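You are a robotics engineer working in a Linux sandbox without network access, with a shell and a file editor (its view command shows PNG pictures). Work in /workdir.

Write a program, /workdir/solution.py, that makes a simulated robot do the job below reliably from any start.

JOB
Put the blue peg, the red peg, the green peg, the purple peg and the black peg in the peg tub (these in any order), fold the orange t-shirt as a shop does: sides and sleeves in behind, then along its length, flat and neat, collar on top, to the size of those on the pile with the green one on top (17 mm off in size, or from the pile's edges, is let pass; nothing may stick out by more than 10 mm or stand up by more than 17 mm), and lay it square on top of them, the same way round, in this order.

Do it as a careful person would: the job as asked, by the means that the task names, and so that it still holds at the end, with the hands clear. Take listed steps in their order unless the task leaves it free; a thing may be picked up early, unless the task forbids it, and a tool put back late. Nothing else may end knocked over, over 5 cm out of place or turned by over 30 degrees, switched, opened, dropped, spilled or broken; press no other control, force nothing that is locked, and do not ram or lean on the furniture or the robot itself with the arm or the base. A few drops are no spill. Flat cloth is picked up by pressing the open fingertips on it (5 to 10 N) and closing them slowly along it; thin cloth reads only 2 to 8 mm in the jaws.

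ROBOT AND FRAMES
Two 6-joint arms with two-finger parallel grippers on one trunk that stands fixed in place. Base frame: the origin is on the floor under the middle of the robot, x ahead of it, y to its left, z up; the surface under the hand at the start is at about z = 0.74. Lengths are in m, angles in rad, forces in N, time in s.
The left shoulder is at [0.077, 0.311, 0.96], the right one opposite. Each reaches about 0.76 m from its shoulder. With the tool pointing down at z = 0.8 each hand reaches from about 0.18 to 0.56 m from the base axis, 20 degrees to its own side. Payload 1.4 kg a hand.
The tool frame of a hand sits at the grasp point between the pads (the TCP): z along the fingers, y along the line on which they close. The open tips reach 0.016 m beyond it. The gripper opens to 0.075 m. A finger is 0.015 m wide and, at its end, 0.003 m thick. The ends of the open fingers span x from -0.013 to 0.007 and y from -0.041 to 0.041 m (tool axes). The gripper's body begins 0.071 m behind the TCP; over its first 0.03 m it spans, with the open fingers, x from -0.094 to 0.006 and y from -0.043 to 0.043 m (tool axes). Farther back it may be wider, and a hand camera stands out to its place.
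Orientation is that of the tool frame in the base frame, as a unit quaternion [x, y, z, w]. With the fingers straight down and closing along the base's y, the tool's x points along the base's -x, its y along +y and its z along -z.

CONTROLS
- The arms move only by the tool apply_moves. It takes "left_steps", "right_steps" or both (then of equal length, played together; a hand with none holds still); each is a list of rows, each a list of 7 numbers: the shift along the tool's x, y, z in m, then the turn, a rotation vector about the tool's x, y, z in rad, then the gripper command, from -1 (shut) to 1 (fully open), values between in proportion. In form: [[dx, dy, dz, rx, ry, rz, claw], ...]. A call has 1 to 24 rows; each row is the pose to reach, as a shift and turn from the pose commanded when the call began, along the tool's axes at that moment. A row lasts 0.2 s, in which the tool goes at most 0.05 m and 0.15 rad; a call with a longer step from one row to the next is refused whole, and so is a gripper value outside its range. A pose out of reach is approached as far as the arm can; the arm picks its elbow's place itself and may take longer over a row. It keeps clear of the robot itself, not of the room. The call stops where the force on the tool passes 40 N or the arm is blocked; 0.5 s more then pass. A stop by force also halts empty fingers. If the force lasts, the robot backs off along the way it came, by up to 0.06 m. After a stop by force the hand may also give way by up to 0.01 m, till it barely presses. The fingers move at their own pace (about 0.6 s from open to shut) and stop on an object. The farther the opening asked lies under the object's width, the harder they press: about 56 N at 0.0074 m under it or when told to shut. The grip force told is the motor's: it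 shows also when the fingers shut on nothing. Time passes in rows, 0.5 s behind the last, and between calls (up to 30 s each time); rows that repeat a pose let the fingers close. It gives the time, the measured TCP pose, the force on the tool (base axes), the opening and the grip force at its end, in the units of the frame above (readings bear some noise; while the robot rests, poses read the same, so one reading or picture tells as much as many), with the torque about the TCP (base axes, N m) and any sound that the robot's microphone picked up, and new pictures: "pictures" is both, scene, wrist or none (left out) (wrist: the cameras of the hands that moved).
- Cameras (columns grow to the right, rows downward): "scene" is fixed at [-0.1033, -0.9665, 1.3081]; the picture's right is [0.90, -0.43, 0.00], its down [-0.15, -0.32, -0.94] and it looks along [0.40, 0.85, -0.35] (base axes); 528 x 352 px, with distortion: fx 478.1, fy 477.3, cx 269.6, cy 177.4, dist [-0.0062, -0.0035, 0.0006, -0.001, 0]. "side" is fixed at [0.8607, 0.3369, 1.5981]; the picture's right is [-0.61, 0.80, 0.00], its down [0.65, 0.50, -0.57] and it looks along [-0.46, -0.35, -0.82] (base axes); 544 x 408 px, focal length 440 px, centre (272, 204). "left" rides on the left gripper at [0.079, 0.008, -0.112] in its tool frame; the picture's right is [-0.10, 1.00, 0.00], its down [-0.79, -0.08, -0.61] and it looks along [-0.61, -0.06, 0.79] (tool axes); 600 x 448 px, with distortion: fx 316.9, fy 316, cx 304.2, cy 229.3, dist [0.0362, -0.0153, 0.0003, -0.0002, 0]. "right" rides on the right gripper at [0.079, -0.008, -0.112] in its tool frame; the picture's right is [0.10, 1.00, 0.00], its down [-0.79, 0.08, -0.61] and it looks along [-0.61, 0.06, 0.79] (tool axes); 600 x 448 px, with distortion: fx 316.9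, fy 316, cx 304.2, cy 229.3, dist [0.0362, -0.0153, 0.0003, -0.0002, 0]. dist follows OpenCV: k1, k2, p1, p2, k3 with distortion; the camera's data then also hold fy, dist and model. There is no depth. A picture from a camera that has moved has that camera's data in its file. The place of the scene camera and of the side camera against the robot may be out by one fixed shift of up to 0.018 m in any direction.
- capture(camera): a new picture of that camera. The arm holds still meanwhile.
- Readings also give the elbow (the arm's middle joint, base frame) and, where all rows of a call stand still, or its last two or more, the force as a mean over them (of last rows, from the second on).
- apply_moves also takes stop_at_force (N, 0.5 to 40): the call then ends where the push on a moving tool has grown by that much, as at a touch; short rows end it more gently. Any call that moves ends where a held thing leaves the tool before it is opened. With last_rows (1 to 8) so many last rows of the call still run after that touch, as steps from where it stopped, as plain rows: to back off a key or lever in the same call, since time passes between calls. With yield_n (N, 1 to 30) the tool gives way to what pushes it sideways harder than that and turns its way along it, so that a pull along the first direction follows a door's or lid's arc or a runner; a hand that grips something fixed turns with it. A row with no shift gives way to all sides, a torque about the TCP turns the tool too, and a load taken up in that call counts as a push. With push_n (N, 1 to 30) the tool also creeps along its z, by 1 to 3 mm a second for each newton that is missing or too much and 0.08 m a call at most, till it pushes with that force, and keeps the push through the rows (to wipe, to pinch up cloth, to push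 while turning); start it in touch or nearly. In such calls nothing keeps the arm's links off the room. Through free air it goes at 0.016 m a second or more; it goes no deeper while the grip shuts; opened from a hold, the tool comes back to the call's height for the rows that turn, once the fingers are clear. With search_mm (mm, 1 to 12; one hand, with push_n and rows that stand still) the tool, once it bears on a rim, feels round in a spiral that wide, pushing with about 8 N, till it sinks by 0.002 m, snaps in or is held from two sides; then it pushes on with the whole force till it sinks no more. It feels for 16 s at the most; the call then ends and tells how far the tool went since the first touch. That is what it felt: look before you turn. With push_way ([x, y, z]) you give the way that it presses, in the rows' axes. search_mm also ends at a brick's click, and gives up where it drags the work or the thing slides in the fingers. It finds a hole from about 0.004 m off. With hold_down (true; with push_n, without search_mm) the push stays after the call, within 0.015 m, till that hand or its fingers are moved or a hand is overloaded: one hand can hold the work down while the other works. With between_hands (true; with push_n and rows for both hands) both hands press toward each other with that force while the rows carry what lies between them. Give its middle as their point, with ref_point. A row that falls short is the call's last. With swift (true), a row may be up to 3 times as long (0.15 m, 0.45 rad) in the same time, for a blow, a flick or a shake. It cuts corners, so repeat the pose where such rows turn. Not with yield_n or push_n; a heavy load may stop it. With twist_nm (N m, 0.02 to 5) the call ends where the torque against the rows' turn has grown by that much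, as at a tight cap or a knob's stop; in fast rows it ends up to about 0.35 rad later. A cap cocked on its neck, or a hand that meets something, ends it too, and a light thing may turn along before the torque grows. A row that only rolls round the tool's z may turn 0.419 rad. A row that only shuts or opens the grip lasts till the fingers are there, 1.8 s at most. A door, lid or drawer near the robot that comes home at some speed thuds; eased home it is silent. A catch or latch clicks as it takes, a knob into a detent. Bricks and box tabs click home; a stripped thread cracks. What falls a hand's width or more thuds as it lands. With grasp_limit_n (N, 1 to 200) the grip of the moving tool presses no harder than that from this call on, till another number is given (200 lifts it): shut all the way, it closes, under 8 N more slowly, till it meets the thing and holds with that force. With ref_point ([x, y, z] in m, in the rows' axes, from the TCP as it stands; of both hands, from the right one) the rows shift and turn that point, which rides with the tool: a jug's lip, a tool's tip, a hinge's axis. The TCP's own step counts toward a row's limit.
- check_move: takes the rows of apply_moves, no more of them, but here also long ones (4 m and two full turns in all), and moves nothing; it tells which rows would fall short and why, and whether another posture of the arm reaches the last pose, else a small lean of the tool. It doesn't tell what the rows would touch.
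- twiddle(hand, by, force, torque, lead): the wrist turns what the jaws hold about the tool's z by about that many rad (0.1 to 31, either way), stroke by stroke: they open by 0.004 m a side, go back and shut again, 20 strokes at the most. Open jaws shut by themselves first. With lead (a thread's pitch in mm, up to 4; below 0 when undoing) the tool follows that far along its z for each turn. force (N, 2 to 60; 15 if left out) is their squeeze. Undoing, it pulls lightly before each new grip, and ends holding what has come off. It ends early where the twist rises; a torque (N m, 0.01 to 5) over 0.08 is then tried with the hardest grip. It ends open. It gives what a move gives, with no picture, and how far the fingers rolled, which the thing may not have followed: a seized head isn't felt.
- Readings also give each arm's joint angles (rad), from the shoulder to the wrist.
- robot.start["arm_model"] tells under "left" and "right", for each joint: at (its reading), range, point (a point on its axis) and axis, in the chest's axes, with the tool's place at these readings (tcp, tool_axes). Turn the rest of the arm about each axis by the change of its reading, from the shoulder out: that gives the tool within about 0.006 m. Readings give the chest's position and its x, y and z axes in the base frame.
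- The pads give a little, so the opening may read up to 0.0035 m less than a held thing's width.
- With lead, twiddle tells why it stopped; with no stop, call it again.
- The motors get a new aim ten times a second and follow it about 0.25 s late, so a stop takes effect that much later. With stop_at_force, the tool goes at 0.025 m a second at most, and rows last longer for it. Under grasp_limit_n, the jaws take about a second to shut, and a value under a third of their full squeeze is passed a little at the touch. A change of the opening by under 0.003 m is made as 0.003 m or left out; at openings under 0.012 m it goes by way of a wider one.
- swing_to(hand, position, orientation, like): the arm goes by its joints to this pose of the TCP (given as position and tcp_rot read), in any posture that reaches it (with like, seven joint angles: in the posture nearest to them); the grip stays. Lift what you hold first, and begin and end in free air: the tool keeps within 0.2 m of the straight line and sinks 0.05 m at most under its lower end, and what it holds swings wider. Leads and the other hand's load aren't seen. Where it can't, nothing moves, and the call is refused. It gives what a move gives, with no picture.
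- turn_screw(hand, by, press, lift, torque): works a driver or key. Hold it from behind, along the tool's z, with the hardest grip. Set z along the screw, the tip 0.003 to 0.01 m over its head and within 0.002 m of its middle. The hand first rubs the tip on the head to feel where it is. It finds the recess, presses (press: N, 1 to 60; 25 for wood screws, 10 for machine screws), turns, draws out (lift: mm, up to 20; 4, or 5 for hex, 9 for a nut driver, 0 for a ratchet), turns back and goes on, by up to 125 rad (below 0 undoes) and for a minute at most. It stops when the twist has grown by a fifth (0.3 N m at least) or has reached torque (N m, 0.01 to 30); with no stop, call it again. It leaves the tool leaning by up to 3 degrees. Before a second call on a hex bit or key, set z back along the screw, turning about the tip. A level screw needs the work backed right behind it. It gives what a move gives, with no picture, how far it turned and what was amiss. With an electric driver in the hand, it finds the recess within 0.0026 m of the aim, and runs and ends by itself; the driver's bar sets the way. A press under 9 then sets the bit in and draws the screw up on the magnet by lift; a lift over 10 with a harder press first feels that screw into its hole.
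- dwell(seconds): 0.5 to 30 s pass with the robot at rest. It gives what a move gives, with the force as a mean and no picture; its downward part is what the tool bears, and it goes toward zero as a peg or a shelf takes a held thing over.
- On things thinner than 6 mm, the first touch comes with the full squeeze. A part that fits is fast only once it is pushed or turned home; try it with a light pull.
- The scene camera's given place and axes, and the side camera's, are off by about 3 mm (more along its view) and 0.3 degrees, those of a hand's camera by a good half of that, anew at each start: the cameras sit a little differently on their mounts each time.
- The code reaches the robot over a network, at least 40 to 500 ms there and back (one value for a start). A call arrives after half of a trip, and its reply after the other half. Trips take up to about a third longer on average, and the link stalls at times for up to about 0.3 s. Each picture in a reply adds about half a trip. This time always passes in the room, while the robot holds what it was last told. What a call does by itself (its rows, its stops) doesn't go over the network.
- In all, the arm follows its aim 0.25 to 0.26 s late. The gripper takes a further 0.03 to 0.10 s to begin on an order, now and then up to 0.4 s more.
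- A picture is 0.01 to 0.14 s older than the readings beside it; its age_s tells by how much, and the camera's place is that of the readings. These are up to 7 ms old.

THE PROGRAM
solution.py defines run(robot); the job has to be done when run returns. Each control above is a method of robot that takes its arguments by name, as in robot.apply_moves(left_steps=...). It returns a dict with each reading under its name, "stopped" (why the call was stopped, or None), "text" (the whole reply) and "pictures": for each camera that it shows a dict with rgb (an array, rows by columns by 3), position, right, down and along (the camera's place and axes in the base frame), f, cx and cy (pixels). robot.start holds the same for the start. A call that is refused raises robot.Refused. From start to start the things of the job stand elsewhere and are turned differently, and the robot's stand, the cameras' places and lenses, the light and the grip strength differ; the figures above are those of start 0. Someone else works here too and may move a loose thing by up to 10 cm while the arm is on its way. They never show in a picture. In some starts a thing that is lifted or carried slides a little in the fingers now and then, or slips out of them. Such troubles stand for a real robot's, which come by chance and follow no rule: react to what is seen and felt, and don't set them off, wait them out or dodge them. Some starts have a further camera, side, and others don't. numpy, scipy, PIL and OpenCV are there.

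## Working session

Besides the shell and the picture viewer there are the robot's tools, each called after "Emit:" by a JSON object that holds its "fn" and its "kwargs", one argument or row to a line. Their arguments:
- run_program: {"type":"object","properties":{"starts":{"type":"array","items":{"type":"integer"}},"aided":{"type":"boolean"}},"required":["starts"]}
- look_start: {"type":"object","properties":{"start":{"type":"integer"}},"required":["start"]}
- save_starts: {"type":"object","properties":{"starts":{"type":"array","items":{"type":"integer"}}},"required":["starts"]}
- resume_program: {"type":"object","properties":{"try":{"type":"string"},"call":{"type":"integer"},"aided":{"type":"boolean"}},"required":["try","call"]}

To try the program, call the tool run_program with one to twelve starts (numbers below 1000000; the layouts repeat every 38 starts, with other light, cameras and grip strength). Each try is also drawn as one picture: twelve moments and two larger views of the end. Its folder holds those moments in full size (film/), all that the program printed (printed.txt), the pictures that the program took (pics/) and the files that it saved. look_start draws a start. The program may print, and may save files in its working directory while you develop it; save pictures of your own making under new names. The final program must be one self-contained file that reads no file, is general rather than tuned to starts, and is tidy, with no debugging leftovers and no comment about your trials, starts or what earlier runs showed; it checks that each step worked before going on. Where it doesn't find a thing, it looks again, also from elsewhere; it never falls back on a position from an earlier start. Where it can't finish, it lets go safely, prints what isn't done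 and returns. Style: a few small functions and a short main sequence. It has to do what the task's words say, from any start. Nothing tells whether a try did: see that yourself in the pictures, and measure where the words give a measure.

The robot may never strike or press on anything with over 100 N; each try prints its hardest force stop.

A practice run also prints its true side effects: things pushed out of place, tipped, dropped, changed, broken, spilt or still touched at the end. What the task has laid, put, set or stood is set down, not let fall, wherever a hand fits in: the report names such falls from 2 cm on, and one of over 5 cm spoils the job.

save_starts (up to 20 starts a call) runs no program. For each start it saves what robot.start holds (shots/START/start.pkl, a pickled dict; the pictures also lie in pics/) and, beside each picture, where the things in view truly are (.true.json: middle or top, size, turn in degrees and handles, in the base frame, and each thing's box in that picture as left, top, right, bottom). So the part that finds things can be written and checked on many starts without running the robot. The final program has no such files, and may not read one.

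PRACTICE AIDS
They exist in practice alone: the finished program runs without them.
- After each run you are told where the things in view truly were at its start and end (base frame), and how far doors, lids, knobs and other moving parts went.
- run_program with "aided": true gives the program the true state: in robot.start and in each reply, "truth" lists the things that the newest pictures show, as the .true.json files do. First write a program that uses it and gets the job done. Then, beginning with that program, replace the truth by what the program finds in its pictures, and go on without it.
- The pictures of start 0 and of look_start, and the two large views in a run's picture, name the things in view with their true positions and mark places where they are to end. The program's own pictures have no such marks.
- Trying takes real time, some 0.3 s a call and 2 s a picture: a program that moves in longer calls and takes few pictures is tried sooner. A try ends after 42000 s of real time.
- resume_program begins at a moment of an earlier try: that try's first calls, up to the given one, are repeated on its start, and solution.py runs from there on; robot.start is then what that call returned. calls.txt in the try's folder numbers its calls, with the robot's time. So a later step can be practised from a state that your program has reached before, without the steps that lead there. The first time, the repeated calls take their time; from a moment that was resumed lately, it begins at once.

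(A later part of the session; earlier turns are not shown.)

Emit:
{"fn": "run_program", "kwargs": {
  "starts": [123,126,130,142,144,127,136,137,116,117,118,119],
  "aided": true
}}

```text
start 123: the program ran to its end; ended at 605 s after 342 calls; force stops 0; side effects: green peg was let fall 3 cm into its place; picture: runs/019_start123/film.png
truly, at the start (base frame, m): blue peg middle [0.367, 0.115, 0.748], turned 11.0 degrees; peg tub top [0.677, 0.026, 0.744], turned 151.0 degrees; red peg middle [0.354, 0.045, 0.748], turned -2.0 degrees; green peg middle [0.368, -0.043, 0.748], turned -15.0 degrees; purple peg middle [0.51, 0.109, 0.748], turned 6.0 degrees; black peg middle [0.53, -0.066, 0.748], turned 7.0 degrees; orange t-shirt middle [0.616, -0.334, 0.742], its own corners (two of the hem, then the upper outer ends) [[0.381, -0.496, 0.742], [0.388, -0.163, 0.742], [0.736, -0.085, 0.743], [0.725, -0.589, 0.743]], the middle of its top edge [0.819, -0.339, 0.742], 100% lying open; peg tub middle [0.677, 0.026, 0.77], turned -119.0 degrees
truly, at the end (base frame, m): blue peg middle [0.657, -0.017, 0.76], turned -28.0 degrees; peg tub top [0.67, 0.029, 0.744], turned 151.0 degrees; red peg middle [0.676, 0.029, 0.763], turned -28.0 degrees; green peg middle [0.677, 0.049, 0.752], turned -13.0 degrees; purple peg middle [0.669, 0.007, 0.752], turned -41.0 degrees; black peg middle [0.673, 0.005, 0.771], turned -31.0 degrees; orange t-shirt middle [0.542, -0.775, 0.793], its own corners (two of the hem, then the upper outer ends) [[0.64, -0.713, 0.787], [0.644, -0.834, 0.789], [0.589, -0.727, 0.791], [0.59, -0.835, 0.799]], the middle of its top edge [0.652, -0.777, 0.783], 28% lying open
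Not done: lay it square on the pile (the shirt measures [0.229 0.21 ] m and lies up to 0.010 m off the pile's edges).

start 126: the program ran to its end; ended at 682 s after 333 calls; force stops 1, the hardest at 40 N; side effects: none; picture: runs/019_start126/film.png
truly, at the start (base frame, m): blue peg middle [0.357, 0.336, 0.748], turned 22.0 degrees; peg tub top [0.532, 0.241, 0.744], turned 147.0 degrees; red peg middle [0.21, 0.245, 0.748], turned -4.0 degrees; green peg middle [0.266, 0.101, 0.748], turned -43.0 degrees; purple peg middle [0.34, 0.251, 0.748], turned -2.0 degrees; black peg middle [0.374, 0.099, 0.748], turned -20.0 degrees; orange t-shirt middle [0.41, -0.199, 0.742], its own corners (two of the hem, then the upper outer ends) [[0.177, -0.364, 0.742], [0.18, -0.031, 0.742], [0.527, 0.052, 0.743], [0.523, -0.453, 0.743]], the middle of its top edge [0.613, -0.201, 0.742], 100% lying open; peg tub middle [0.532, 0.241, 0.77], turned -123.0 degrees
truly, at the end (base frame, m): blue peg middle [0.563, 0.283, 0.755], turned -28.0 degrees; peg tub top [0.536, 0.243, 0.744], turned 147.0 degrees; red peg middle [0.547, 0.223, 0.755], turned -32.0 degrees; green peg middle [0.546, 0.251, 0.752], turned -28.0 degrees; purple peg middle [0.522, 0.212, 0.752], turned -29.0 degrees; black peg middle [0.545, 0.243, 0.773], turned -18.0 degrees; orange t-shirt middle [0.282, -0.559, 0.794], its own corners (two of the hem, then the upper outer ends) [[0.376, -0.526, 0.786], [0.365, -0.6, 0.786], [0.332, -0.517, 0.792], [0.326, -0.622, 0.802]], the middle of its top edge [0.399, -0.566, 0.783], 28% lying open; folded green t-shirt middle [0.288, -0.557, 0.771], turned -94.0 degrees; folded cream t-shirt middle [0.285, -0.545, 0.75],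 turned -92.0 degrees; peg tub middle [0.536, 0.243, 0.77], turned -123.0 degrees

start 130: the program ran to its end; ended at 580 s after 340 calls; force stops 0; side effects: blue peg was let fall 4 cm into its place; red peg was let fall 2 cm into its place; picture: runs/019_start130/film.png
truly, at the start (base frame, m): blue peg middle [0.271, 0.24, 0.748], turned -169.0 degrees; peg tub top [0.614, 0.169, 0.744], turned -170.0 degrees; red peg middle [0.249, 0.157, 0.748], turned -14.0 degrees; green peg middle [0.394, 0.05, 0.748], turned 29.0 degrees; purple peg middle [0.398, 0.193, 0.748], turned 12.0 degrees; black peg middle [0.297, 0.007, 0.748], turned 15.0 degrees; orange t-shirt middle [0.443, -0.227, 0.742], its own corners (two of the hem, then the upper outer ends) [[0.227, -0.413, 0.742], [0.198, -0.081, 0.742], [0.535, 0.035, 0.743], [0.579, -0.468, 0.743]], the middle of its top edge [0.645, -0.209, 0.742], 100% lying open; peg tub middle [0.614, 0.169, 0.77], turned -80.0 degrees
truly, at the end (base frame, m): blue peg middle [0.621, 0.163, 0.771], turned 153.0 degrees; peg tub top [0.614, 0.169, 0.744], turned -170.0 degrees; red peg middle [0.618, 0.193, 0.768], turned -26.0 degrees; green peg middle [0.608, 0.184, 0.752], turned 14.0 degrees; purple peg middle [0.615, 0.146, 0.752], turned 1.0 degrees; black peg middle [0.611, 0.146, 0.768], turned -28.0 degrees; orange t-shirt middle [0.401, -0.68, 0.796], its own corners (two of the hem, then the upper outer ends) [[0.484, -0.617, 0.792], [0.496, -0.664, 0.787], [0.425, -0.607, 0.8], [0.446, -0.721, 0.803]], the middle of its top edge [0.496, -0.632, 0.785], 26% lying open; folded cream t-shirt middle [0.361, -0.671, 0.75], turned -65.0 degrees; folded green t-shirt middle [0.398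, -0.674, 0.771], turned -61.0 degrees

start 142: the program ran to its end; ended at 673 s after 367 calls; force stops 0; side effects: blue peg was let fall 2 cm into its place; picture: runs/019_start142/film.png
truly, at the start (base frame, m): blue peg middle [0.313, 0.163, 0.748], turned 19.0 degrees; peg tub top [0.636, 0.053, 0.744], turned -180.0 degrees; red peg middle [0.338, -0.082, 0.748], turned -29.0 degrees; green peg middle [0.278, 0.016, 0.748], turned 32.0 degrees; purple peg middle [0.495, 0.095, 0.748], turned 1.0 degrees; black peg middle [0.385, 0.065, 0.748], turned -16.0 degrees; orange t-shirt middle [0.521, -0.334, 0.742], its own corners (two of the hem, then the upper outer ends) [[0.293, -0.506, 0.742], [0.286, -0.173, 0.742], [0.63, -0.079, 0.743], [0.641, -0.584, 0.743]], the middle of its top edge [0.724, -0.33, 0.742], 100% lying open; peg tub middle [0.636, 0.053, 0.77], turned -90.0 degrees
truly, at the end (base frame, m): blue peg middle [0.651, 0.031, 0.776], turned -57.0 degrees; peg tub top [0.635, 0.051, 0.744], turned -179.0 degrees; red peg middle [0.64, 0.037, 0.755], turned 7.0 degrees; green peg middle [0.628, 0.069, 0.768], turned -175.0 degrees; purple peg middle [0.646, 0.015, 0.752], turned -1.0 degrees; black peg middle [0.636, 0.07, 0.752], turned 8.0 degrees; orange t-shirt middle [0.384, -0.804, 0.794], its own corners (two of the hem, then the upper outer ends) [[0.491, -0.798, 0.789], [0.456, -0.903, 0.787], [0.456, -0.765, 0.795], [0.38, -0.863, 0.797]], the middle of its top edge [0.474, -0.871, 0.783], 28% lying open

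start 144: the program ran to its end; ended at 436 s after 231 calls; force stops 0; side effects: none; picture: runs/019_start144/film.png
truly, at the start (base frame, m): blue peg middle [0.363, 0.174, 0.748], turned -8.0 degrees; peg tub top [0.611, 0.067, 0.744], turned -179.0 degrees; red peg middle [0.475, -0.004, 0.748], turned -17.0 degrees; green peg middle [0.373, -0.003, 0.748], turned 7.0 degrees; purple peg middle [0.514, 0.198, 0.748], turned 117.0 degrees; black peg middle [0.458, 0.112, 0.748], turned -20.0 degrees; orange t-shirt middle [0.574, -0.262, 0.742], its own corners (two of the hem, then the upper outer ends) [[0.337, -0.421, 0.742], [0.348, -0.088, 0.742], [0.697, -0.014, 0.743], [0.68, -0.518, 0.743]], the middle of its top edge [0.777, -0.269, 0.742], 100% lying open; peg tub middle [0.611, 0.067, 0.77], turned -89.0 degrees
truly, at the end (base frame, m): blue peg middle [0.622, 0.075, 0.755], turned 5.0 degrees; peg tub top [0.64, 0.045, 0.744], turned 179.0 degrees; red peg middle [0.644, -0.004, 0.752], turned 1.0 degrees; green peg middle [0.659, 0.018, 0.752], turned 5.0 degrees; purple peg middle [0.637, 0.003, 0.768], turned 173.0 degrees; black peg middle [0.644, 0.038, 0.755], turned 18.0 degrees; orange t-shirt middle [0.433, -0.238, 0.752], its own corners (two of the hem, then the upper outer ends) [[0.548, -0.136, 0.742], [0.519, -0.128, 0.741], [0.414, -0.318, 0.757], [0.435, -0.222, 0.752]], the middle of its top edge [0.531, -0.29, 0.742], 35% lying open
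Not done: fold the t-shirt; lay it square on the pile (the folded shirt measures [0.277 0.232] m).

start 127: the program ran to its end; ended at 640 s after 371 calls; force stops 1, the hardest at 40 N; side effects: none; picture: runs/019_start127/film.png
truly, at the start (base frame, m): blue peg middle [0.235, 0.203, 0.748], turned 2.0 degrees; peg tub top [0.478, 0.123, 0.744], turned -149.0 degrees; red peg middle [0.24, 0.087, 0.748], turned 3.0 degrees; green peg middle [0.221, -0.063, 0.748], turned 41.0 degrees; purple peg middle [0.267, 0.147, 0.748], turned -14.0 degrees; black peg middle [0.423, 0.0, 0.748], turned -3.0 degrees; orange t-shirt middle [0.437, -0.267, 0.742], its own corners (two of the hem, then the upper outer ends) [[0.21, -0.44, 0.742], [0.201, -0.107, 0.742], [0.544, -0.012, 0.743], [0.559, -0.516, 0.743]], the middle of its top edge [0.64, -0.261, 0.742], 100% lying open; peg tub middle [0.478, 0.123, 0.77], turned -59.0 degrees
truly, at the end (base frame, m): blue peg middle [0.47, 0.105, 0.768], turned -16.0 degrees; peg tub top [0.479, 0.123, 0.744], turned -148.0 degrees; red peg middle [0.494, 0.14, 0.752], turned -42.0 degrees; green peg middle [0.486, 0.142, 0.768], turned -8.0 degrees; purple peg middle [0.479, 0.102, 0.752], turned -32.0 degrees; black peg middle [0.474, 0.123, 0.784], turned -28.0 degrees; orange t-shirt middle [0.445, -0.697, 0.795], its own corners (two of the hem, then the upper outer ends) [[0.533, -0.619, 0.787], [0.536, -0.731, 0.787], [0.478, -0.633, 0.797], [0.506, -0.752, 0.808]], the middle of its top edge [0.558, -0.712, 0.782], 28% lying open; peg tub middle [0.479, 0.123, 0.77], turned -58.0 degrees; folded green t-shirt middle [0.443, -0.693, 0.771], turned -87.0 degrees; folded cream t-shirt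 middle [0.444, -0.681, 0.75], turned -85.0 degrees

start 136: the program ran to its end; ended at 637 s after 356 calls; force stops 0; side effects: red peg was let fall 2 cm into its place; picture: runs/019_start136/film.png
truly, at the start (base frame, m): blue peg middle [0.221, 0.232, 0.748], turned -13.0 degrees; peg tub top [0.52, 0.131, 0.744], turned -167.0 degrees; red peg middle [0.209, 0.156, 0.748], turned -9.0 degrees; green peg middle [0.229, 0.041, 0.748], turned 23.0 degrees; purple peg middle [0.322, 0.238, 0.748], turned -48.0 degrees; black peg middle [0.337, 0.005, 0.748], turned 16.0 degrees; orange t-shirt middle [0.419, -0.206, 0.742], its own corners (two of the hem, then the upper outer ends) [[0.185, -0.369, 0.742], [0.191, -0.036, 0.742], [0.538, 0.044, 0.743], [0.529, -0.461, 0.743]], the middle of its top edge [0.622, -0.21, 0.742], 100% lying open; peg tub middle [0.52, 0.131, 0.77], turned -77.0 degrees
truly, at the end (base frame, m): blue peg middle [0.52, 0.15, 0.752], turned 22.0 degrees; peg tub top [0.52, 0.131, 0.744], turned -167.0 degrees; red peg middle [0.542, 0.124, 0.762], turned -14.0 degrees; green peg middle [0.516, 0.107, 0.768], turned -20.0 degrees; purple peg middle [0.517, 0.107, 0.752], turned -17.0 degrees; black peg middle [0.521, 0.127, 0.781], turned -13.0 degrees; orange t-shirt middle [0.398, -0.694, 0.795], its own corners (two of the hem, then the upper outer ends) [[0.473, -0.623, 0.786], [0.468, -0.718, 0.785], [0.426, -0.646, 0.795], [0.48, -0.725, 0.789]], the middle of its top edge [0.519, -0.672, 0.777], 28% lying open; folded green t-shirt middle [0.398, -0.683, 0.771], turned -74.0 degrees; folded cream t-shirt middle [0.397, -0.676, 0.75], turned -75.0 degrees; peg tub middle [0.52, 0.131, 0.77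], turned -77.0 degrees

start 137: the program ran to its end; ended at 619 s after 341 calls; force stops 0; side effects: wj pile was pushed out of place; picture: runs/019_start137/film.png
truly, at the start (base frame, m): blue peg middle [0.401, 0.206, 0.748], turned 32.0 degrees; peg tub top [0.68, 0.114, 0.744], turned 167.0 degrees; red peg middle [0.379, 0.115, 0.748], turned 4.0 degrees; green peg middle [0.389, 0.02, 0.748], turned -8.0 degrees; purple peg middle [0.544, 0.153, 0.748], turned -19.0 degrees; black peg middle [0.485, 0.004, 0.748], turned 19.0 degrees; orange t-shirt middle [0.539, -0.273, 0.742], its own corners (two of the hem, then the upper outer ends) [[0.319, -0.454, 0.742], [0.297, -0.122, 0.742], [0.637, -0.014, 0.743], [0.67, -0.517, 0.743]], the middle of its top edge [0.741, -0.26, 0.742], 100% lying open; peg tub middle [0.68, 0.114, 0.77], turned -103.0 degrees
truly, at the end (base frame, m): blue peg middle [0.691, 0.127, 0.752], turned -6.0 degrees; peg tub top [0.68, 0.114, 0.744], turned 167.0 degrees; red peg middle [0.697, 0.105, 0.755], turned -7.0 degrees; green peg middle [0.69, 0.126, 0.768], turned -4.0 degrees; purple peg middle [0.681, 0.083, 0.752], turned -5.0 degrees; black peg middle [0.68, 0.102, 0.775], turned -14.0 degrees; orange t-shirt middle [0.482, -0.762, 0.791], its own corners (two of the hem, then the upper outer ends) [[0.573, -0.747, 0.789], [0.576, -0.797, 0.775], [0.535, -0.71, 0.801], [0.508, -0.822, 0.795]], the middle of its top edge [0.595, -0.757, 0.78], 25% lying open; folded cream t-shirt middle [0.505, -0.65, 0.75], turned -91.0 degrees

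start 116: the program ran to its end; ended at 629 s after 331 calls; force stops 0; side effects: none; picture: runs/019_start116/film.png
truly, at the start (base frame, m): blue peg middle [0.325, 0.356, 0.748], turned -26.0 degrees; peg tub top [0.59, 0.294, 0.744], turned -168.0 degrees; red peg middle [0.311, 0.255, 0.748], turned 12.0 degrees; green peg middle [0.422, 0.153, 0.748], turned 32.0 degrees; purple peg middle [0.44, 0.329, 0.748], turned -15.0 degrees; black peg middle [0.514, 0.11, 0.748], turned -3.0 degrees; orange t-shirt middle [0.551, -0.112, 0.742], its own corners (two of the hem, then the upper outer ends) [[0.323, -0.283, 0.742], [0.316, 0.05, 0.742], [0.661, 0.142, 0.743], [0.671, -0.362, 0.743]], the middle of its top edge [0.754, -0.108, 0.742], 100% lying open; peg tub middle [0.59, 0.294, 0.77], turned -78.0 degrees
truly, at the end (base frame, m): blue peg middle [0.596, 0.307, 0.768], turned -2.0 degrees; peg tub top [0.59, 0.294, 0.744], turned -168.0 degrees; red peg middle [0.604, 0.294, 0.784], turned 2.0 degrees; green peg middle [0.594, 0.277, 0.768], turned -2.0 degrees; purple peg middle [0.609, 0.275, 0.752], turned 10.0 degrees; black peg middle [0.595, 0.303, 0.752], turned 11.0 degrees; orange t-shirt middle [0.424, -0.506, 0.794], its own corners (two of the hem, then the upper outer ends) [[0.521, -0.464, 0.786], [0.519, -0.547, 0.786], [0.461, -0.441, 0.796], [0.475, -0.559, 0.803]], the middle of its top edge [0.537, -0.502, 0.782], 27% lying open; folded green t-shirt middle [0.42, -0.499, 0.771], turned -89.0 degrees; folded cream t-shirt middle [0.42, -0.491, 0.75], turned -89.0 degrees; peg tub middle [0.59, 0.294, 0.77], turned -78.0 degrees

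start 117: the program ran to its end; ended at 631 s after 349 calls; force stops 2, the hardest at 50 N; side effects: none; picture: runs/019_start117/film.png
truly, at the start (base frame, m): blue peg middle [0.351, 0.353, 0.748], turned 8.0 degrees; peg tub top [0.588, 0.239, 0.744], turned -157.0 degrees; red peg middle [0.324, 0.279, 0.748], turned -28.0 degrees; green peg middle [0.409, 0.096, 0.748], turned -31.0 degrees; purple peg middle [0.422, 0.29, 0.748], turned 5.0 degrees; black peg middle [0.375, 0.182, 0.748], turned -109.0 degrees; orange t-shirt middle [0.543, -0.129, 0.742], its own corners (two of the hem, then the upper outer ends) [[0.314, -0.299, 0.742], [0.309, 0.034, 0.742], [0.654, 0.125, 0.743], [0.661, -0.38, 0.743]], the middle of its top edge [0.746, -0.126, 0.742], 100% lying open; peg tub middle [0.588, 0.239, 0.77], turned -67.0 degrees
truly, at the end (base frame, m): blue peg middle [0.588, 0.252, 0.768], turned -6.0 degrees; peg tub top [0.588, 0.239, 0.744], turned -157.0 degrees; red peg middle [0.588, 0.242, 0.784], turned -7.0 degrees; green peg middle [0.585, 0.222, 0.768], turned -8.0 degrees; purple peg middle [0.596, 0.217, 0.752], turned 3.0 degrees; black peg middle [0.594, 0.25, 0.752], turned 25.0 degrees; orange t-shirt middle [0.491, -0.54, 0.792], its own corners (two of the hem, then the upper outer ends) [[0.578, -0.455, 0.788], [0.616, -0.551, 0.79], [0.481, -0.47, 0.794], [0.55, -0.563, 0.794]], the middle of its top edge [0.568, -0.465, 0.794], 29% lying open; folded green t-shirt middle [0.49, -0.534, 0.771], turned -62.0 degrees; folded cream t-shirt middle [0.481, -0.53, 0.75], turned -61.0 degrees; peg tub middle [0.588, 0.239, 0.77], turned -67.0 degrees
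Not done: lay it square on the pile (the shirt measures [0.227 0.212] m and lies up to 0.028 m off the pile's edges).

start 118: the program ran to its end; ended at 629 s after 334 calls; force stops 1, the hardest at 46 N; side effects: none; picture: runs/019_start118/film.png
truly, at the start (base frame, m): blue peg middle [0.326, 0.22, 0.748], turned 4.0 degrees; red peg middle [0.448, 0.024, 0.748], turned 24.0 degrees; green peg middle [0.325, 0.096, 0.748], turned -36.0 degrees; purple peg middle [0.494, 0.215, 0.748], turned -19.0 degrees; black peg middle [0.477, 0.138, 0.748], turned 174.0 degrees; orange t-shirt middle [0.514, -0.23, 0.742], its own corners (two of the hem, then the upper outer ends) [[0.282, -0.397, 0.742], [0.282, -0.064, 0.742], [0.629, 0.022, 0.743], [0.629, -0.483, 0.743]], the middle of its top edge [0.717, -0.23, 0.742], 100% lying open; peg tub middle [0.652, 0.186, 0.77], turned -79.0 degrees
truly, at the end (base frame, m): blue peg middle [0.657, 0.24, 0.755], turned 11.0 degrees; red peg middle [0.653, 0.186, 0.775], turned -15.0 degrees; green peg middle [0.657, 0.193, 0.755], turned 17.0 degrees; purple peg middle [0.66, 0.16, 0.752], turned 11.0 degrees; black peg middle [0.642, 0.208, 0.752], turned -166.0 degrees; orange t-shirt middle [0.502, -0.646, 0.793], its own corners (two of the hem, then the upper outer ends) [[0.575, -0.577, 0.789], [0.624, -0.645, 0.786], [0.499, -0.582, 0.791], [0.563, -0.676, 0.796]], the middle of its top edge [0.594, -0.59, 0.783], 27% lying open; folded green t-shirt middle [0.495, -0.64, 0.771], turned -63.0 degrees; folded cream t-shirt middle [0.492, -0.64, 0.75], turned -64.0 degrees

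start 119: the program ran to its end; ended at 383 s after 198 calls; force stops 0; side effects: none; picture: runs/019_start119/film.png
truly, at the start (base frame, m): blue peg middle [0.315, 0.249, 0.748], turned -11.0 degrees; peg tub top [0.573, 0.256, 0.744], turned 173.0 degrees; red peg middle [0.383, 0.073, 0.748], turned -30.0 degrees; green peg middle [0.311, 0.17, 0.748], turned 10.0 degrees; purple peg middle [0.434, 0.256, 0.748], turned -8.0 degrees; black peg middle [0.504, 0.11, 0.748], turned 38.0 degrees; orange t-shirt middle [0.491, -0.158, 0.742], its own corners (two of the hem, then the upper outer ends) [[0.256, -0.32, 0.742], [0.263, 0.013, 0.742], [0.611, 0.092, 0.743], [0.601, -0.413, 0.743]], the middle of its top edge [0.694, -0.162, 0.742], 100% lying open; peg tub middle [0.573, 0.256, 0.77], turned -97.0 degrees
truly, at the end (base frame, m): blue peg middle [0.586, 0.27, 0.752], turned -6.0 degrees; peg tub top [0.574, 0.26, 0.744], turned 173.0 degrees; red peg middle [0.577, 0.242, 0.768], turned -5.0 degrees; green peg middle [0.58, 0.272, 0.768], turned -5.0 degrees; purple peg middle [0.581, 0.237, 0.752], turned -4.0 degrees; black peg middle [0.577, 0.261, 0.784], turned -6.0 degrees; orange t-shirt middle [0.496, -0.159, 0.747], its own corners (two of the hem, then the upper outer ends) [[0.279, -0.192, 0.749], [0.275, -0.147, 0.756], [0.609, -0.217, 0.762], [0.596, -0.1, 0.754]], the middle of its top edge [0.695, -0.141, 0.742], 51% lying open; folded green t-shirt middle [0.42, -0.549, 0.771], turned -99.0 degrees; folded cream t-shirt middle [0.418, -0.551, 0.75], turned -101.0 degrees; peg tub middle [0.574, 0.26, 0.77], turned -97.0 degrees
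Not done: fold the t-shirt; lay it square on the pile (the shirt has moved).
```

```bash
cd /workdir; ls; ls runs | tail -30; wc -l src/*.py dev/*.py
```

```text
build.sh
dev
old
pics
runs
shots
solution.py
src
start0
016_start63
016_start65
016_start71
016_start72
016_start73
017_start100
017_start101
017_start103
017_start109
017_start110
017_start111
017_start76
017_start77
017_start86
017_start87
017_start93
017_start97
018_start1000
019_start116
019_start117
019_start118
019_start119
019_start123
019_start126
019_start127
019_start130
019_start136
019_start137
019_start142
019_start144
   331 src/a_arm.py
   269 src/b_see.py
   568 src/c_cloth.py
   170 src/c_pegs.py
    23 src/d_main.py
   335 dev/base.py
    25 dev/c1.py
    25 dev/c2.py
    31 dev/c3.py
    10 dev/c4.py
    17 dev/c5.py
    66 dev/cal.py
    13 dev/dry.py
    23 dev/e1.py
    21 dev/e2.py
    88 dev/fake.py
    30 dev/geo.py
    13 dev/h1.py
     8 dev/h2.py
    16 dev/h3.py
    13 dev/h4.py
    14 dev/h5.py
    14 dev/h6.py
    27 dev/h7.py
    19 dev/h8.py
    11 dev/h9.py
    66 dev/harness.py
    26 dev/kin.py
    30 dev/kin0.py
    10 dev/lay.py
    31 dev/ld.py
    60 dev/lib0.py
     8 dev/m.py
    19 dev/mont.py
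     6 dev/plot.py
    53 dev/ps.py
     8 dev/q1.py
     9 dev/q2.py
     9 dev/r1.py
    14 dev/r2.py
     7 dev/r3.py
    24 dev/r4.py
     7 dev/r5.py
    30 dev/r6.py
    17 dev/r7.py
    16 dev/r8.py
    29 dev/r9.py
    24 dev/replay.py
    15 dev/t1.py
    35 dev/t2.py
    14 dev/t3.py
    19 dev/t4.py
    14 dev/t5.py
    14 dev/t6.py
    17 dev/t7.py
     5 dev/t8.py
    32 dev/v.py
     9 dev/v1.py
     9 dev/v2.py
     8 dev/v3.py
    21 dev/v4.py
    10 dev/v5.py
    14 dev/v6.py
    15 dev/v7.py
    40 dev/x1.py
    18 dev/x10.py
     5 dev/x11.py
    21 dev/x2.py
    22 dev/x3.py
    15 dev/x4.py
    19 dev/x5.py
    14 dev/x6.py
    65 dev/x7.py
    29 dev/x8.py
    36 dev/x9.py
    23 dev/x_common.py
  3241 total
```

```bash
cd /workdir; cat src/a_arm.py
```

```text
from contextlib import suppress
from functools import cached_property
from itertools import product, takewhile

import cv2
import numpy as np
from scipy.optimize import least_squares
from scipy.spatial import cKDTree
from scipy.spatial.transform import Rotation

rad = np.radians
UP = np.array([0.0, 0.0, 1.0])
TABLE = 0.74
TRAVEL = 0.85                                   # fingertips at this height clear everything on the table
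OPEN = 0.075
TIP = np.array([-0.003, 0.0, 0.016])            # middle of the fingertips, from the TCP
EYE = np.array([0.082, 0.0, -0.128])            # hand camera, from the fingertips
WRIST = np.array([-0.041, 0.0, -0.1823])        # where the last two axes meet, from the fingertips
HAND = np.array([EYE, [0.045, 0, -0.14], WRIST, [0, 0.055, -0.1], [0, -0.055, -0.1], [-0.08, 0.04, -0.1], [-0.08, -0.04, -0.1]])
BULK = np.array([0.028, 0.015, 0.045, 0.018, 0.018, 0.018, 0.018])     # radii of balls round the hand's points
LINKS = 0.264, 0.2522, 0.0739                   # upper arm, forearm and wrist
CROOK = 0.2402                                  # the elbow's reading when the arm is straight
JOINTS = [0, 1, 3, 4, 5, 6]                     # the readings that belong to real joints
DEAD_BAND = rad([0.3, 1.25, 1.05, 1.25, 0.75, 1.05])   # how far friction makes each joint trail
STIFFNESS = np.array([80.0, 80.0, 80.0, 10.0, 10.0, 10.0])


class Failed(Exception):
    """A step that cannot be finished."""


# ---------------------------------------------------------------- geometry

def rot(v):
    return cv2.Rodrigues(np.asarray(v, float))[0]


def rotvec(R):
    return Rotation.from_matrix(R).as_rotvec()


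def heading(a):
    return np.array([np.cos(a), np.sin(a), 0.0])


def angle(v):
    return np.arctan2(v[1], v[0])


def wrap(a, period=2 * np.pi):
    return (a + period / 2) % period - period / 2


def at(p, z):
    return np.array([p[0], p[1], z])


def blend(R0, R1, share):
    return R0 @ rot(share * rotvec(R0.T @ R1))


def pointing(yaw, tilt=0.0, side=0.0, spin=0.0):
    """Fingers down, closing across the heading yaw. Tilt swings the tips along it, side to its left,
    and spin turns the hand to the left about its fingers."""
    return rot(yaw * UP) @ rot([side, 0, 0]) @ rot([0, -tilt, 0]) @ rot(spin * UP) @ np.diag([-1.0, 1.0, -1.0])


def placed(pose, points, z=TABLE):
    """Points given in the frame of a pose (x, y, yaw), in the base frame."""
    points = np.asarray(points, float)
    return at(pose, z) + points[..., :1] * heading(pose[2]) + points[..., 1:2] * heading(pose[2] + np.pi / 2)


def local(pose, points):
    """Base points in the frame of a pose: along its heading, and to the left of it."""
    d = np.asarray(points)[..., :2] - np.asarray(pose[:2])
    return np.stack([d @ heading(pose[2])[:2], d @ heading(pose[2] + np.pi / 2)[:2]], -1)


def box_distance(points, pose, size, top):
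    """How far points are from a box that stands on the table."""
    beyond = np.c_[np.abs(local(pose, points)) - np.asarray(size) / 2, points[:, 2] - top]
    return np.linalg.norm(np.maximum(beyond, 0), axis=1)


# ---------------------------------------------------------------- arms

class Arm:
    """Kinematics and planning of one arm. Poses are those of the fingertips; planned steps wait in a queue."""

    def __init__(self, start, name, obstacles):
        model, chest = start["arm_model"][name], np.array(start["chest position"])
        self.name, self.side, self.obstacles = name, 1 if name == "left" else -1, obstacles
        self.home = np.array(model["at"])[JOINTS]
        self.limits = np.array(model["range"])[JOINTS]
        self.limits[2] = 0.3, 2.9
        self.points = np.array(model["point"])[JOINTS] + chest
        self.axes = np.array(model["axis"])[JOINTS]
        self.axes /= np.linalg.norm(self.axes, axis=1, keepdims=True)
        self.tcp = np.array(model["tcp"]) + chest
        self.frame = Rotation.from_matrix(np.array(model["tool_axes"]).T).as_matrix()
        self.errors, self.shift = np.zeros(15), np.zeros(3)
        self.usual = self.solve(at(self.points[0] + [0.36, 0, 0], TABLE), pointing(0))
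        self.white = table_colour(start["pictures"][name]["rgb"])
        self.read(start)
        self.sync()
        self.gap = OPEN

    def read(self, reply):
        self.q = np.array(reply[self.name + "_joint angles"])[JOINTS]
        self.opening = reply[self.name + "_opening"]
        self.reading = (np.array(reply[self.name + "_position"]),
                        Rotation.from_quat(reply[self.name + "_tcp_rot"]).as_matrix())

    def sync(self):
        """Plans on from where the arm is."""
        self.command, self.aim, self.wanted = self.reading, self.q, self.q
        self.trail, self.bias, self.queue = np.zeros(6), np.zeros(6), []

    def correct(self, errors):
        """Takes joint offsets (6), the camera's mount (6) and the fingertips' error in the usual posture (3)."""
        self.errors = errors
        self.shift = self.chain(self.usual)[0] - self.chain(self.usual + errors[:6])[0] + errors[12:]

    def chain(self, q):
        """Fingertip position and orientation as the robot reckons them, and how each joint raises the tips."""
        R, t, points, axes = np.eye(3), np.zeros(3), np.empty((6, 3)), np.empty((6, 3))
        for j in range(6):
            points[j], axes[j] = R @ self.points[j] + t, R @ self.axes[j]
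            turn = rot(self.axes[j] * (q[j] - self.home[j]))
            t = t + R @ (self.points[j] - turn @ self.points[j])
            R = R @ turn
        tip = R @ (self.tcp + self.frame @ TIP) + t
        return tip, R @ self.frame, axes[:, 0] * (tip - points)[:, 1] - axes[:, 1] * (tip - points)[:, 0]

    def corrected(self, q):
        tip, R, _ = self.chain(q + self.errors[:6])
        return tip + self.shift, R

    def pose(self):
        return self.corrected(self.q)

    def goal(self):
        return self.corrected(self.aim)

    def bearing(self, p):
        return angle(np.asarray(p)[:2] - self.points[0, :2])

    def span(self, p):
        return np.linalg.norm(np.asarray(p)[:2] - self.points[0, :2])

    def solve(self, p, R, margin=0.03):
        """Joint angles for a pose, or None if it is out of reach."""
        wrist, (upper, fore, last) = p - self.shift + R @ WRIST, LINKS
        waist = self.bearing(wrist)
        R = rot(-waist * UP) @ R
        pitch, sway = np.arctan2(R[0, 2], R[2, 2]) % (2 * np.pi), -np.arcsin(R[1, 2])
        out = self.span(wrist) - self.span(self.points[1]) - last * np.sin(pitch)
        up = wrist[2] - self.points[1, 2] - last * np.cos(pitch)
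        elbow = np.arccos(np.clip((out ** 2 + up ** 2 - upper ** 2 - fore ** 2) / (2 * upper * fore), -1, 1))
        shoulder = np.arctan2(out, up) - np.arctan2(fore * np.sin(elbow), upper + fore * np.cos(elbow))
        roll = angle((rot([0, pitch, 0]) @ rot([sway, 0, 0])).T @ R[:, 0])
        waist, sway, roll = np.sign(self.axes[0, 2]) * np.array([waist, sway, roll])
        q = np.array([waist, shoulder, elbow + CROOK, pitch - shoulder - elbow - CROOK, sway + np.pi / 2, roll]) - self.errors[:6]
        inside = (q > self.limits[:, 0] + margin) & (q < self.limits[:, 1] - margin)
        return q if inside.all() and elbow > 4 * margin else None

    def clear(self, p, R):
        """Whether the hand's body and camera keep off the table, the trunk and the known things."""
        balls = p + HAND @ R.T
        gaps = [box_distance(balls, *box) for box in self.obstacles.values()]
        return (np.min([balls[:, 2] - TABLE, *gaps], 0) > BULK).all()

    def reaches(self, p, R):
        return self.solve(p, R, margin=0.08) is not None and self.clear(p, R)

    def step(self, p, R, gap=None, press=0.0):
        """Plans one step; at either end of its reach the hand leans as it needs."""
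        for lean in rad(sorted(range(30, -31, -2), key=abs)):
            q = self.solve(p, rot(lean * heading(self.bearing(p) - np.pi / 2)) @ R, margin=0.05)
            if q is not None:
                self.aim = q
                return self.stay(1, gap, press)
        raise Failed(f"the place {np.round(p, 2)} is out of the {self.name} arm's reach")

    def stay(self, count=1, gap=None, press=0.0):
        self.gap = self.gap if gap is None else gap
        self.queue += [(self.aim, self.gap, press)] * count
        return self

    def line(self, p, R=None, gap=None, press=0.0, pace=0.03):
        """Plans a straight line from the last planned pose."""
        p0, R0 = self.goal()
        turn = rotvec(R0.T @ (R0 if R is None else R))
        count = int(max(np.linalg.norm(p - p0) / pace, np.linalg.norm(turn) / 0.11) - 0.01) + 1
        for s in np.arange(1, count + 1) / count:
            self.step(p0 + s * (p - p0), R0 @ rot(s * turn), gap, press)
        return self

    def swing(self, p, R, gap=None, pace=0.04):
        """Plans a way through joint space that neither sags nor comes near the trunk."""
        q0, q1, p0 = self.aim, self.solve(p, R), self.goal()[0]
        if q1 is None:
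            return self.step(p, R)
        self.bias = np.zeros(6)
        count = int(max(np.linalg.norm(p - p0), np.abs(q1 - q0).max() * 0.3) / pace) + 1
        for s in np.arange(1, count) / count:
            self.aim = q0 + s * (q1 - q0)
            tip, frame = self.goal()
            tip[2] = max(tip[2], p0[2] + s * (p[2] - p0[2]))
            places = [tip + out * heading(self.bearing(tip)) for out in np.arange(0, 0.15, 0.005)]
            places = [c for c in places if self.clear(c, frame)][:1]
            if places and self.solve(places[0], frame) is not None:
                self.aim = self.solve(places[0], frame)
            self.stay(1, gap)
        return self.step(p, R, gap)

    def above(self, p, R):
        """A place over p at travelling height, drawn back or out as far as the arm needs."""
        places = [at(p, max(p[2], TRAVEL)) + out * heading(self.bearing(p)) for out in sorted(np.arange(-0.1, 0.1, 0.01), key=abs)]
        return next((c for c in places if self.reaches(c, R)), p)

    def trim(self):
        """Changes the joints' lead so that those that came to rest off their aim go on to it, or back."""
        error, lead = self.aim - self.q, DEAD_BAND * self.trail + self.bias
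        pull = self.aim + lead - self.q
        off = np.abs(error) > rad([0.1, 0.15, 0.15, 0.3, 0.3, 0.6])
        lead = np.where(off, np.where(error * pull > 0, lead + error, -0.6 * pull), lead)
        self.trail = np.where(off, np.sign(error), self.trail)
        self.bias = np.clip(lead - DEAD_BAND * self.trail, -rad(2), rad(2))
        return self.stay()

    def order(self, q, gap, press):
        """The TCP command for a step; it leads the joints by their friction and adds the wanted downward push."""
        self.trail = np.clip(self.trail + (q - self.wanted) / rad(0.25), -1, 1)
        self.wanted = q
        lead = DEAD_BAND * self.trail + self.bias - press * self.chain(q)[2] / STIFFNESS
        tip, R, _ = self.chain(np.clip(q + lead, self.limits[:, 0] + 0.005, self.limits[:, 1] - 0.005))
        return tip - R @ TIP, R, 2 * gap / OPEN - 1


class Rig:
    """Both arms and their cameras."""

    def __init__(self, robot):
        self.robot = robot
        self.obstacles = {"trunk": ((0, 0, 0), (0.33, 1.02), 0.85), "shoulders": ((0, 0, 0), (0.24, 0.9), 1.05)}
        self.left, self.right = self.arms = [Arm(robot.start, name, self.obstacles) for name in ("left", "right")]

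    def read(self, reply):
        for arm in self.arms:
            arm.read(reply)
        return reply

    def rows(self, arms):
        """Empties the arms' queues into rows of commands, one for each arm, that are short enough to play."""
        rows = [[(*arm.command, None) for arm in arms]]
        for i in range(max(len(arm.queue) for arm in arms)):
            pairs = [(last, arm.order(*arm.queue[min(i, len(arm.queue) - 1)])) for arm, last in zip(arms, rows[-1])]
            count = 1 + int(max(max(np.linalg.norm(b[0] - a[0]) / 0.049, np.linalg.norm(rotvec(a[1].T @ b[1])) / 0.148)
                                for a, b in pairs))
            for s in np.arange(1, count + 1) / count:
                rows.append([(a[0] + s * (b[0] - a[0]), blend(a[1], b[1], s), b[2]) for a, b in pairs])
        for arm in arms:
            arm.queue = []
        return rows[1:]

    def play(self):
        """Plays what is planned for both arms together; tells whether it ran to its end."""
        arms = [arm for arm in self.arms if arm.queue]
        rows = self.rows(arms) if arms else []
        while rows:
            part, rows, call = rows[:24], rows[24:], {}
            for k, arm in enumerate(arms):
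                p0, R0 = arm.command
                call[arm.name + "_steps"] = [[*(R0.T @ (p - p0)).tolist(), *rotvec(R0.T @ R).tolist(), float(claw)]
                                             for p, R, claw in (row[k] for row in part)]
                arm.command = part[-1][k][:2]
            reply = self.read(self.robot.apply_moves(**call))
            if reply["stopped"] or "out of reach" in reply["text"]:
                self.anchor(self.arms if reply["stopped"] else arms, reply)
                return False
        return True

    def anchor(self, arms, reply):
        """After a move that fell short, makes the pose that was reached the commanded one."""
        for arm in arms:
            arm.sync()
        for arm in arms:
            with suppress(self.robot.Refused):
                self.read(self.robot.swing_to(hand=arm.name, position=reply[arm.name + "_position"],
                                              orientation=reply[arm.name + "_tcp_rot"], like=reply[arm.name + "_joint angles"]))

    def settle(self, *arms, within=0.002):
        """Plays the plan and works off what friction has left of the way, with the hands in free air."""
        done = self.play()
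        for _ in range(3):
            for arm in arms:
                if done and np.linalg.norm(arm.pose()[0] - arm.goal()[0]) > within:
                    arm.trim()
            done = done and self.play()
        return done

    def go(self, arm, p, R, gap=None):
        """Takes the hand to a pose by a way that clears the things on the table."""
        if arm.goal()[0][2] < TRAVEL - 0.01:
            arm.line(arm.above(*arm.goal()), pace=0.04)
        arm.swing(arm.above(p, R), R, gap)
        if p[2] < TRAVEL:
            arm.line(p)
        return self.play() and np.linalg.norm(arm.pose()[0] - p) < 0.03

    def park(self, arm):
        place = np.array([0.28, 0.3 if arm is self.left else -0.42, 1.0])
        if np.linalg.norm(arm.goal()[0] - place) > 0.01:
            self.go(arm, place, pointing(0, rad(5)), OPEN)

    def look(self, arm):
        return Picture(self.robot.capture(camera=arm.name)["pictures"][arm.name], arm)

    def overlook(self, arm, target, height, yaw, gap=None):
        """A picture of a place from as straight above as the arm can, the picture's down about along yaw."""
        out = arm.bearing(target)
        ways = product(np.arange(-0.2, 0.5, 0.025), (0, 0.3, 0.6), height * np.array([1, 0.94, 0.88, 0.8]))
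        for back, share, high in sorted(ways, key=lambda w: abs(w[0]) + 0.2 * w[1] - 2.5 * w[2]):
            R = rot(-np.arctan2(back, high) * heading(out + np.pi / 2)) @ pointing(yaw + share * wrap(out - yaw), rad(-22))
            p = at(target, TABLE + high) - back * heading(out) - R @ EYE
            if arm.reaches(p, R):
                self.go(arm, p, R, gap)
                break
        return self.look(arm)
```

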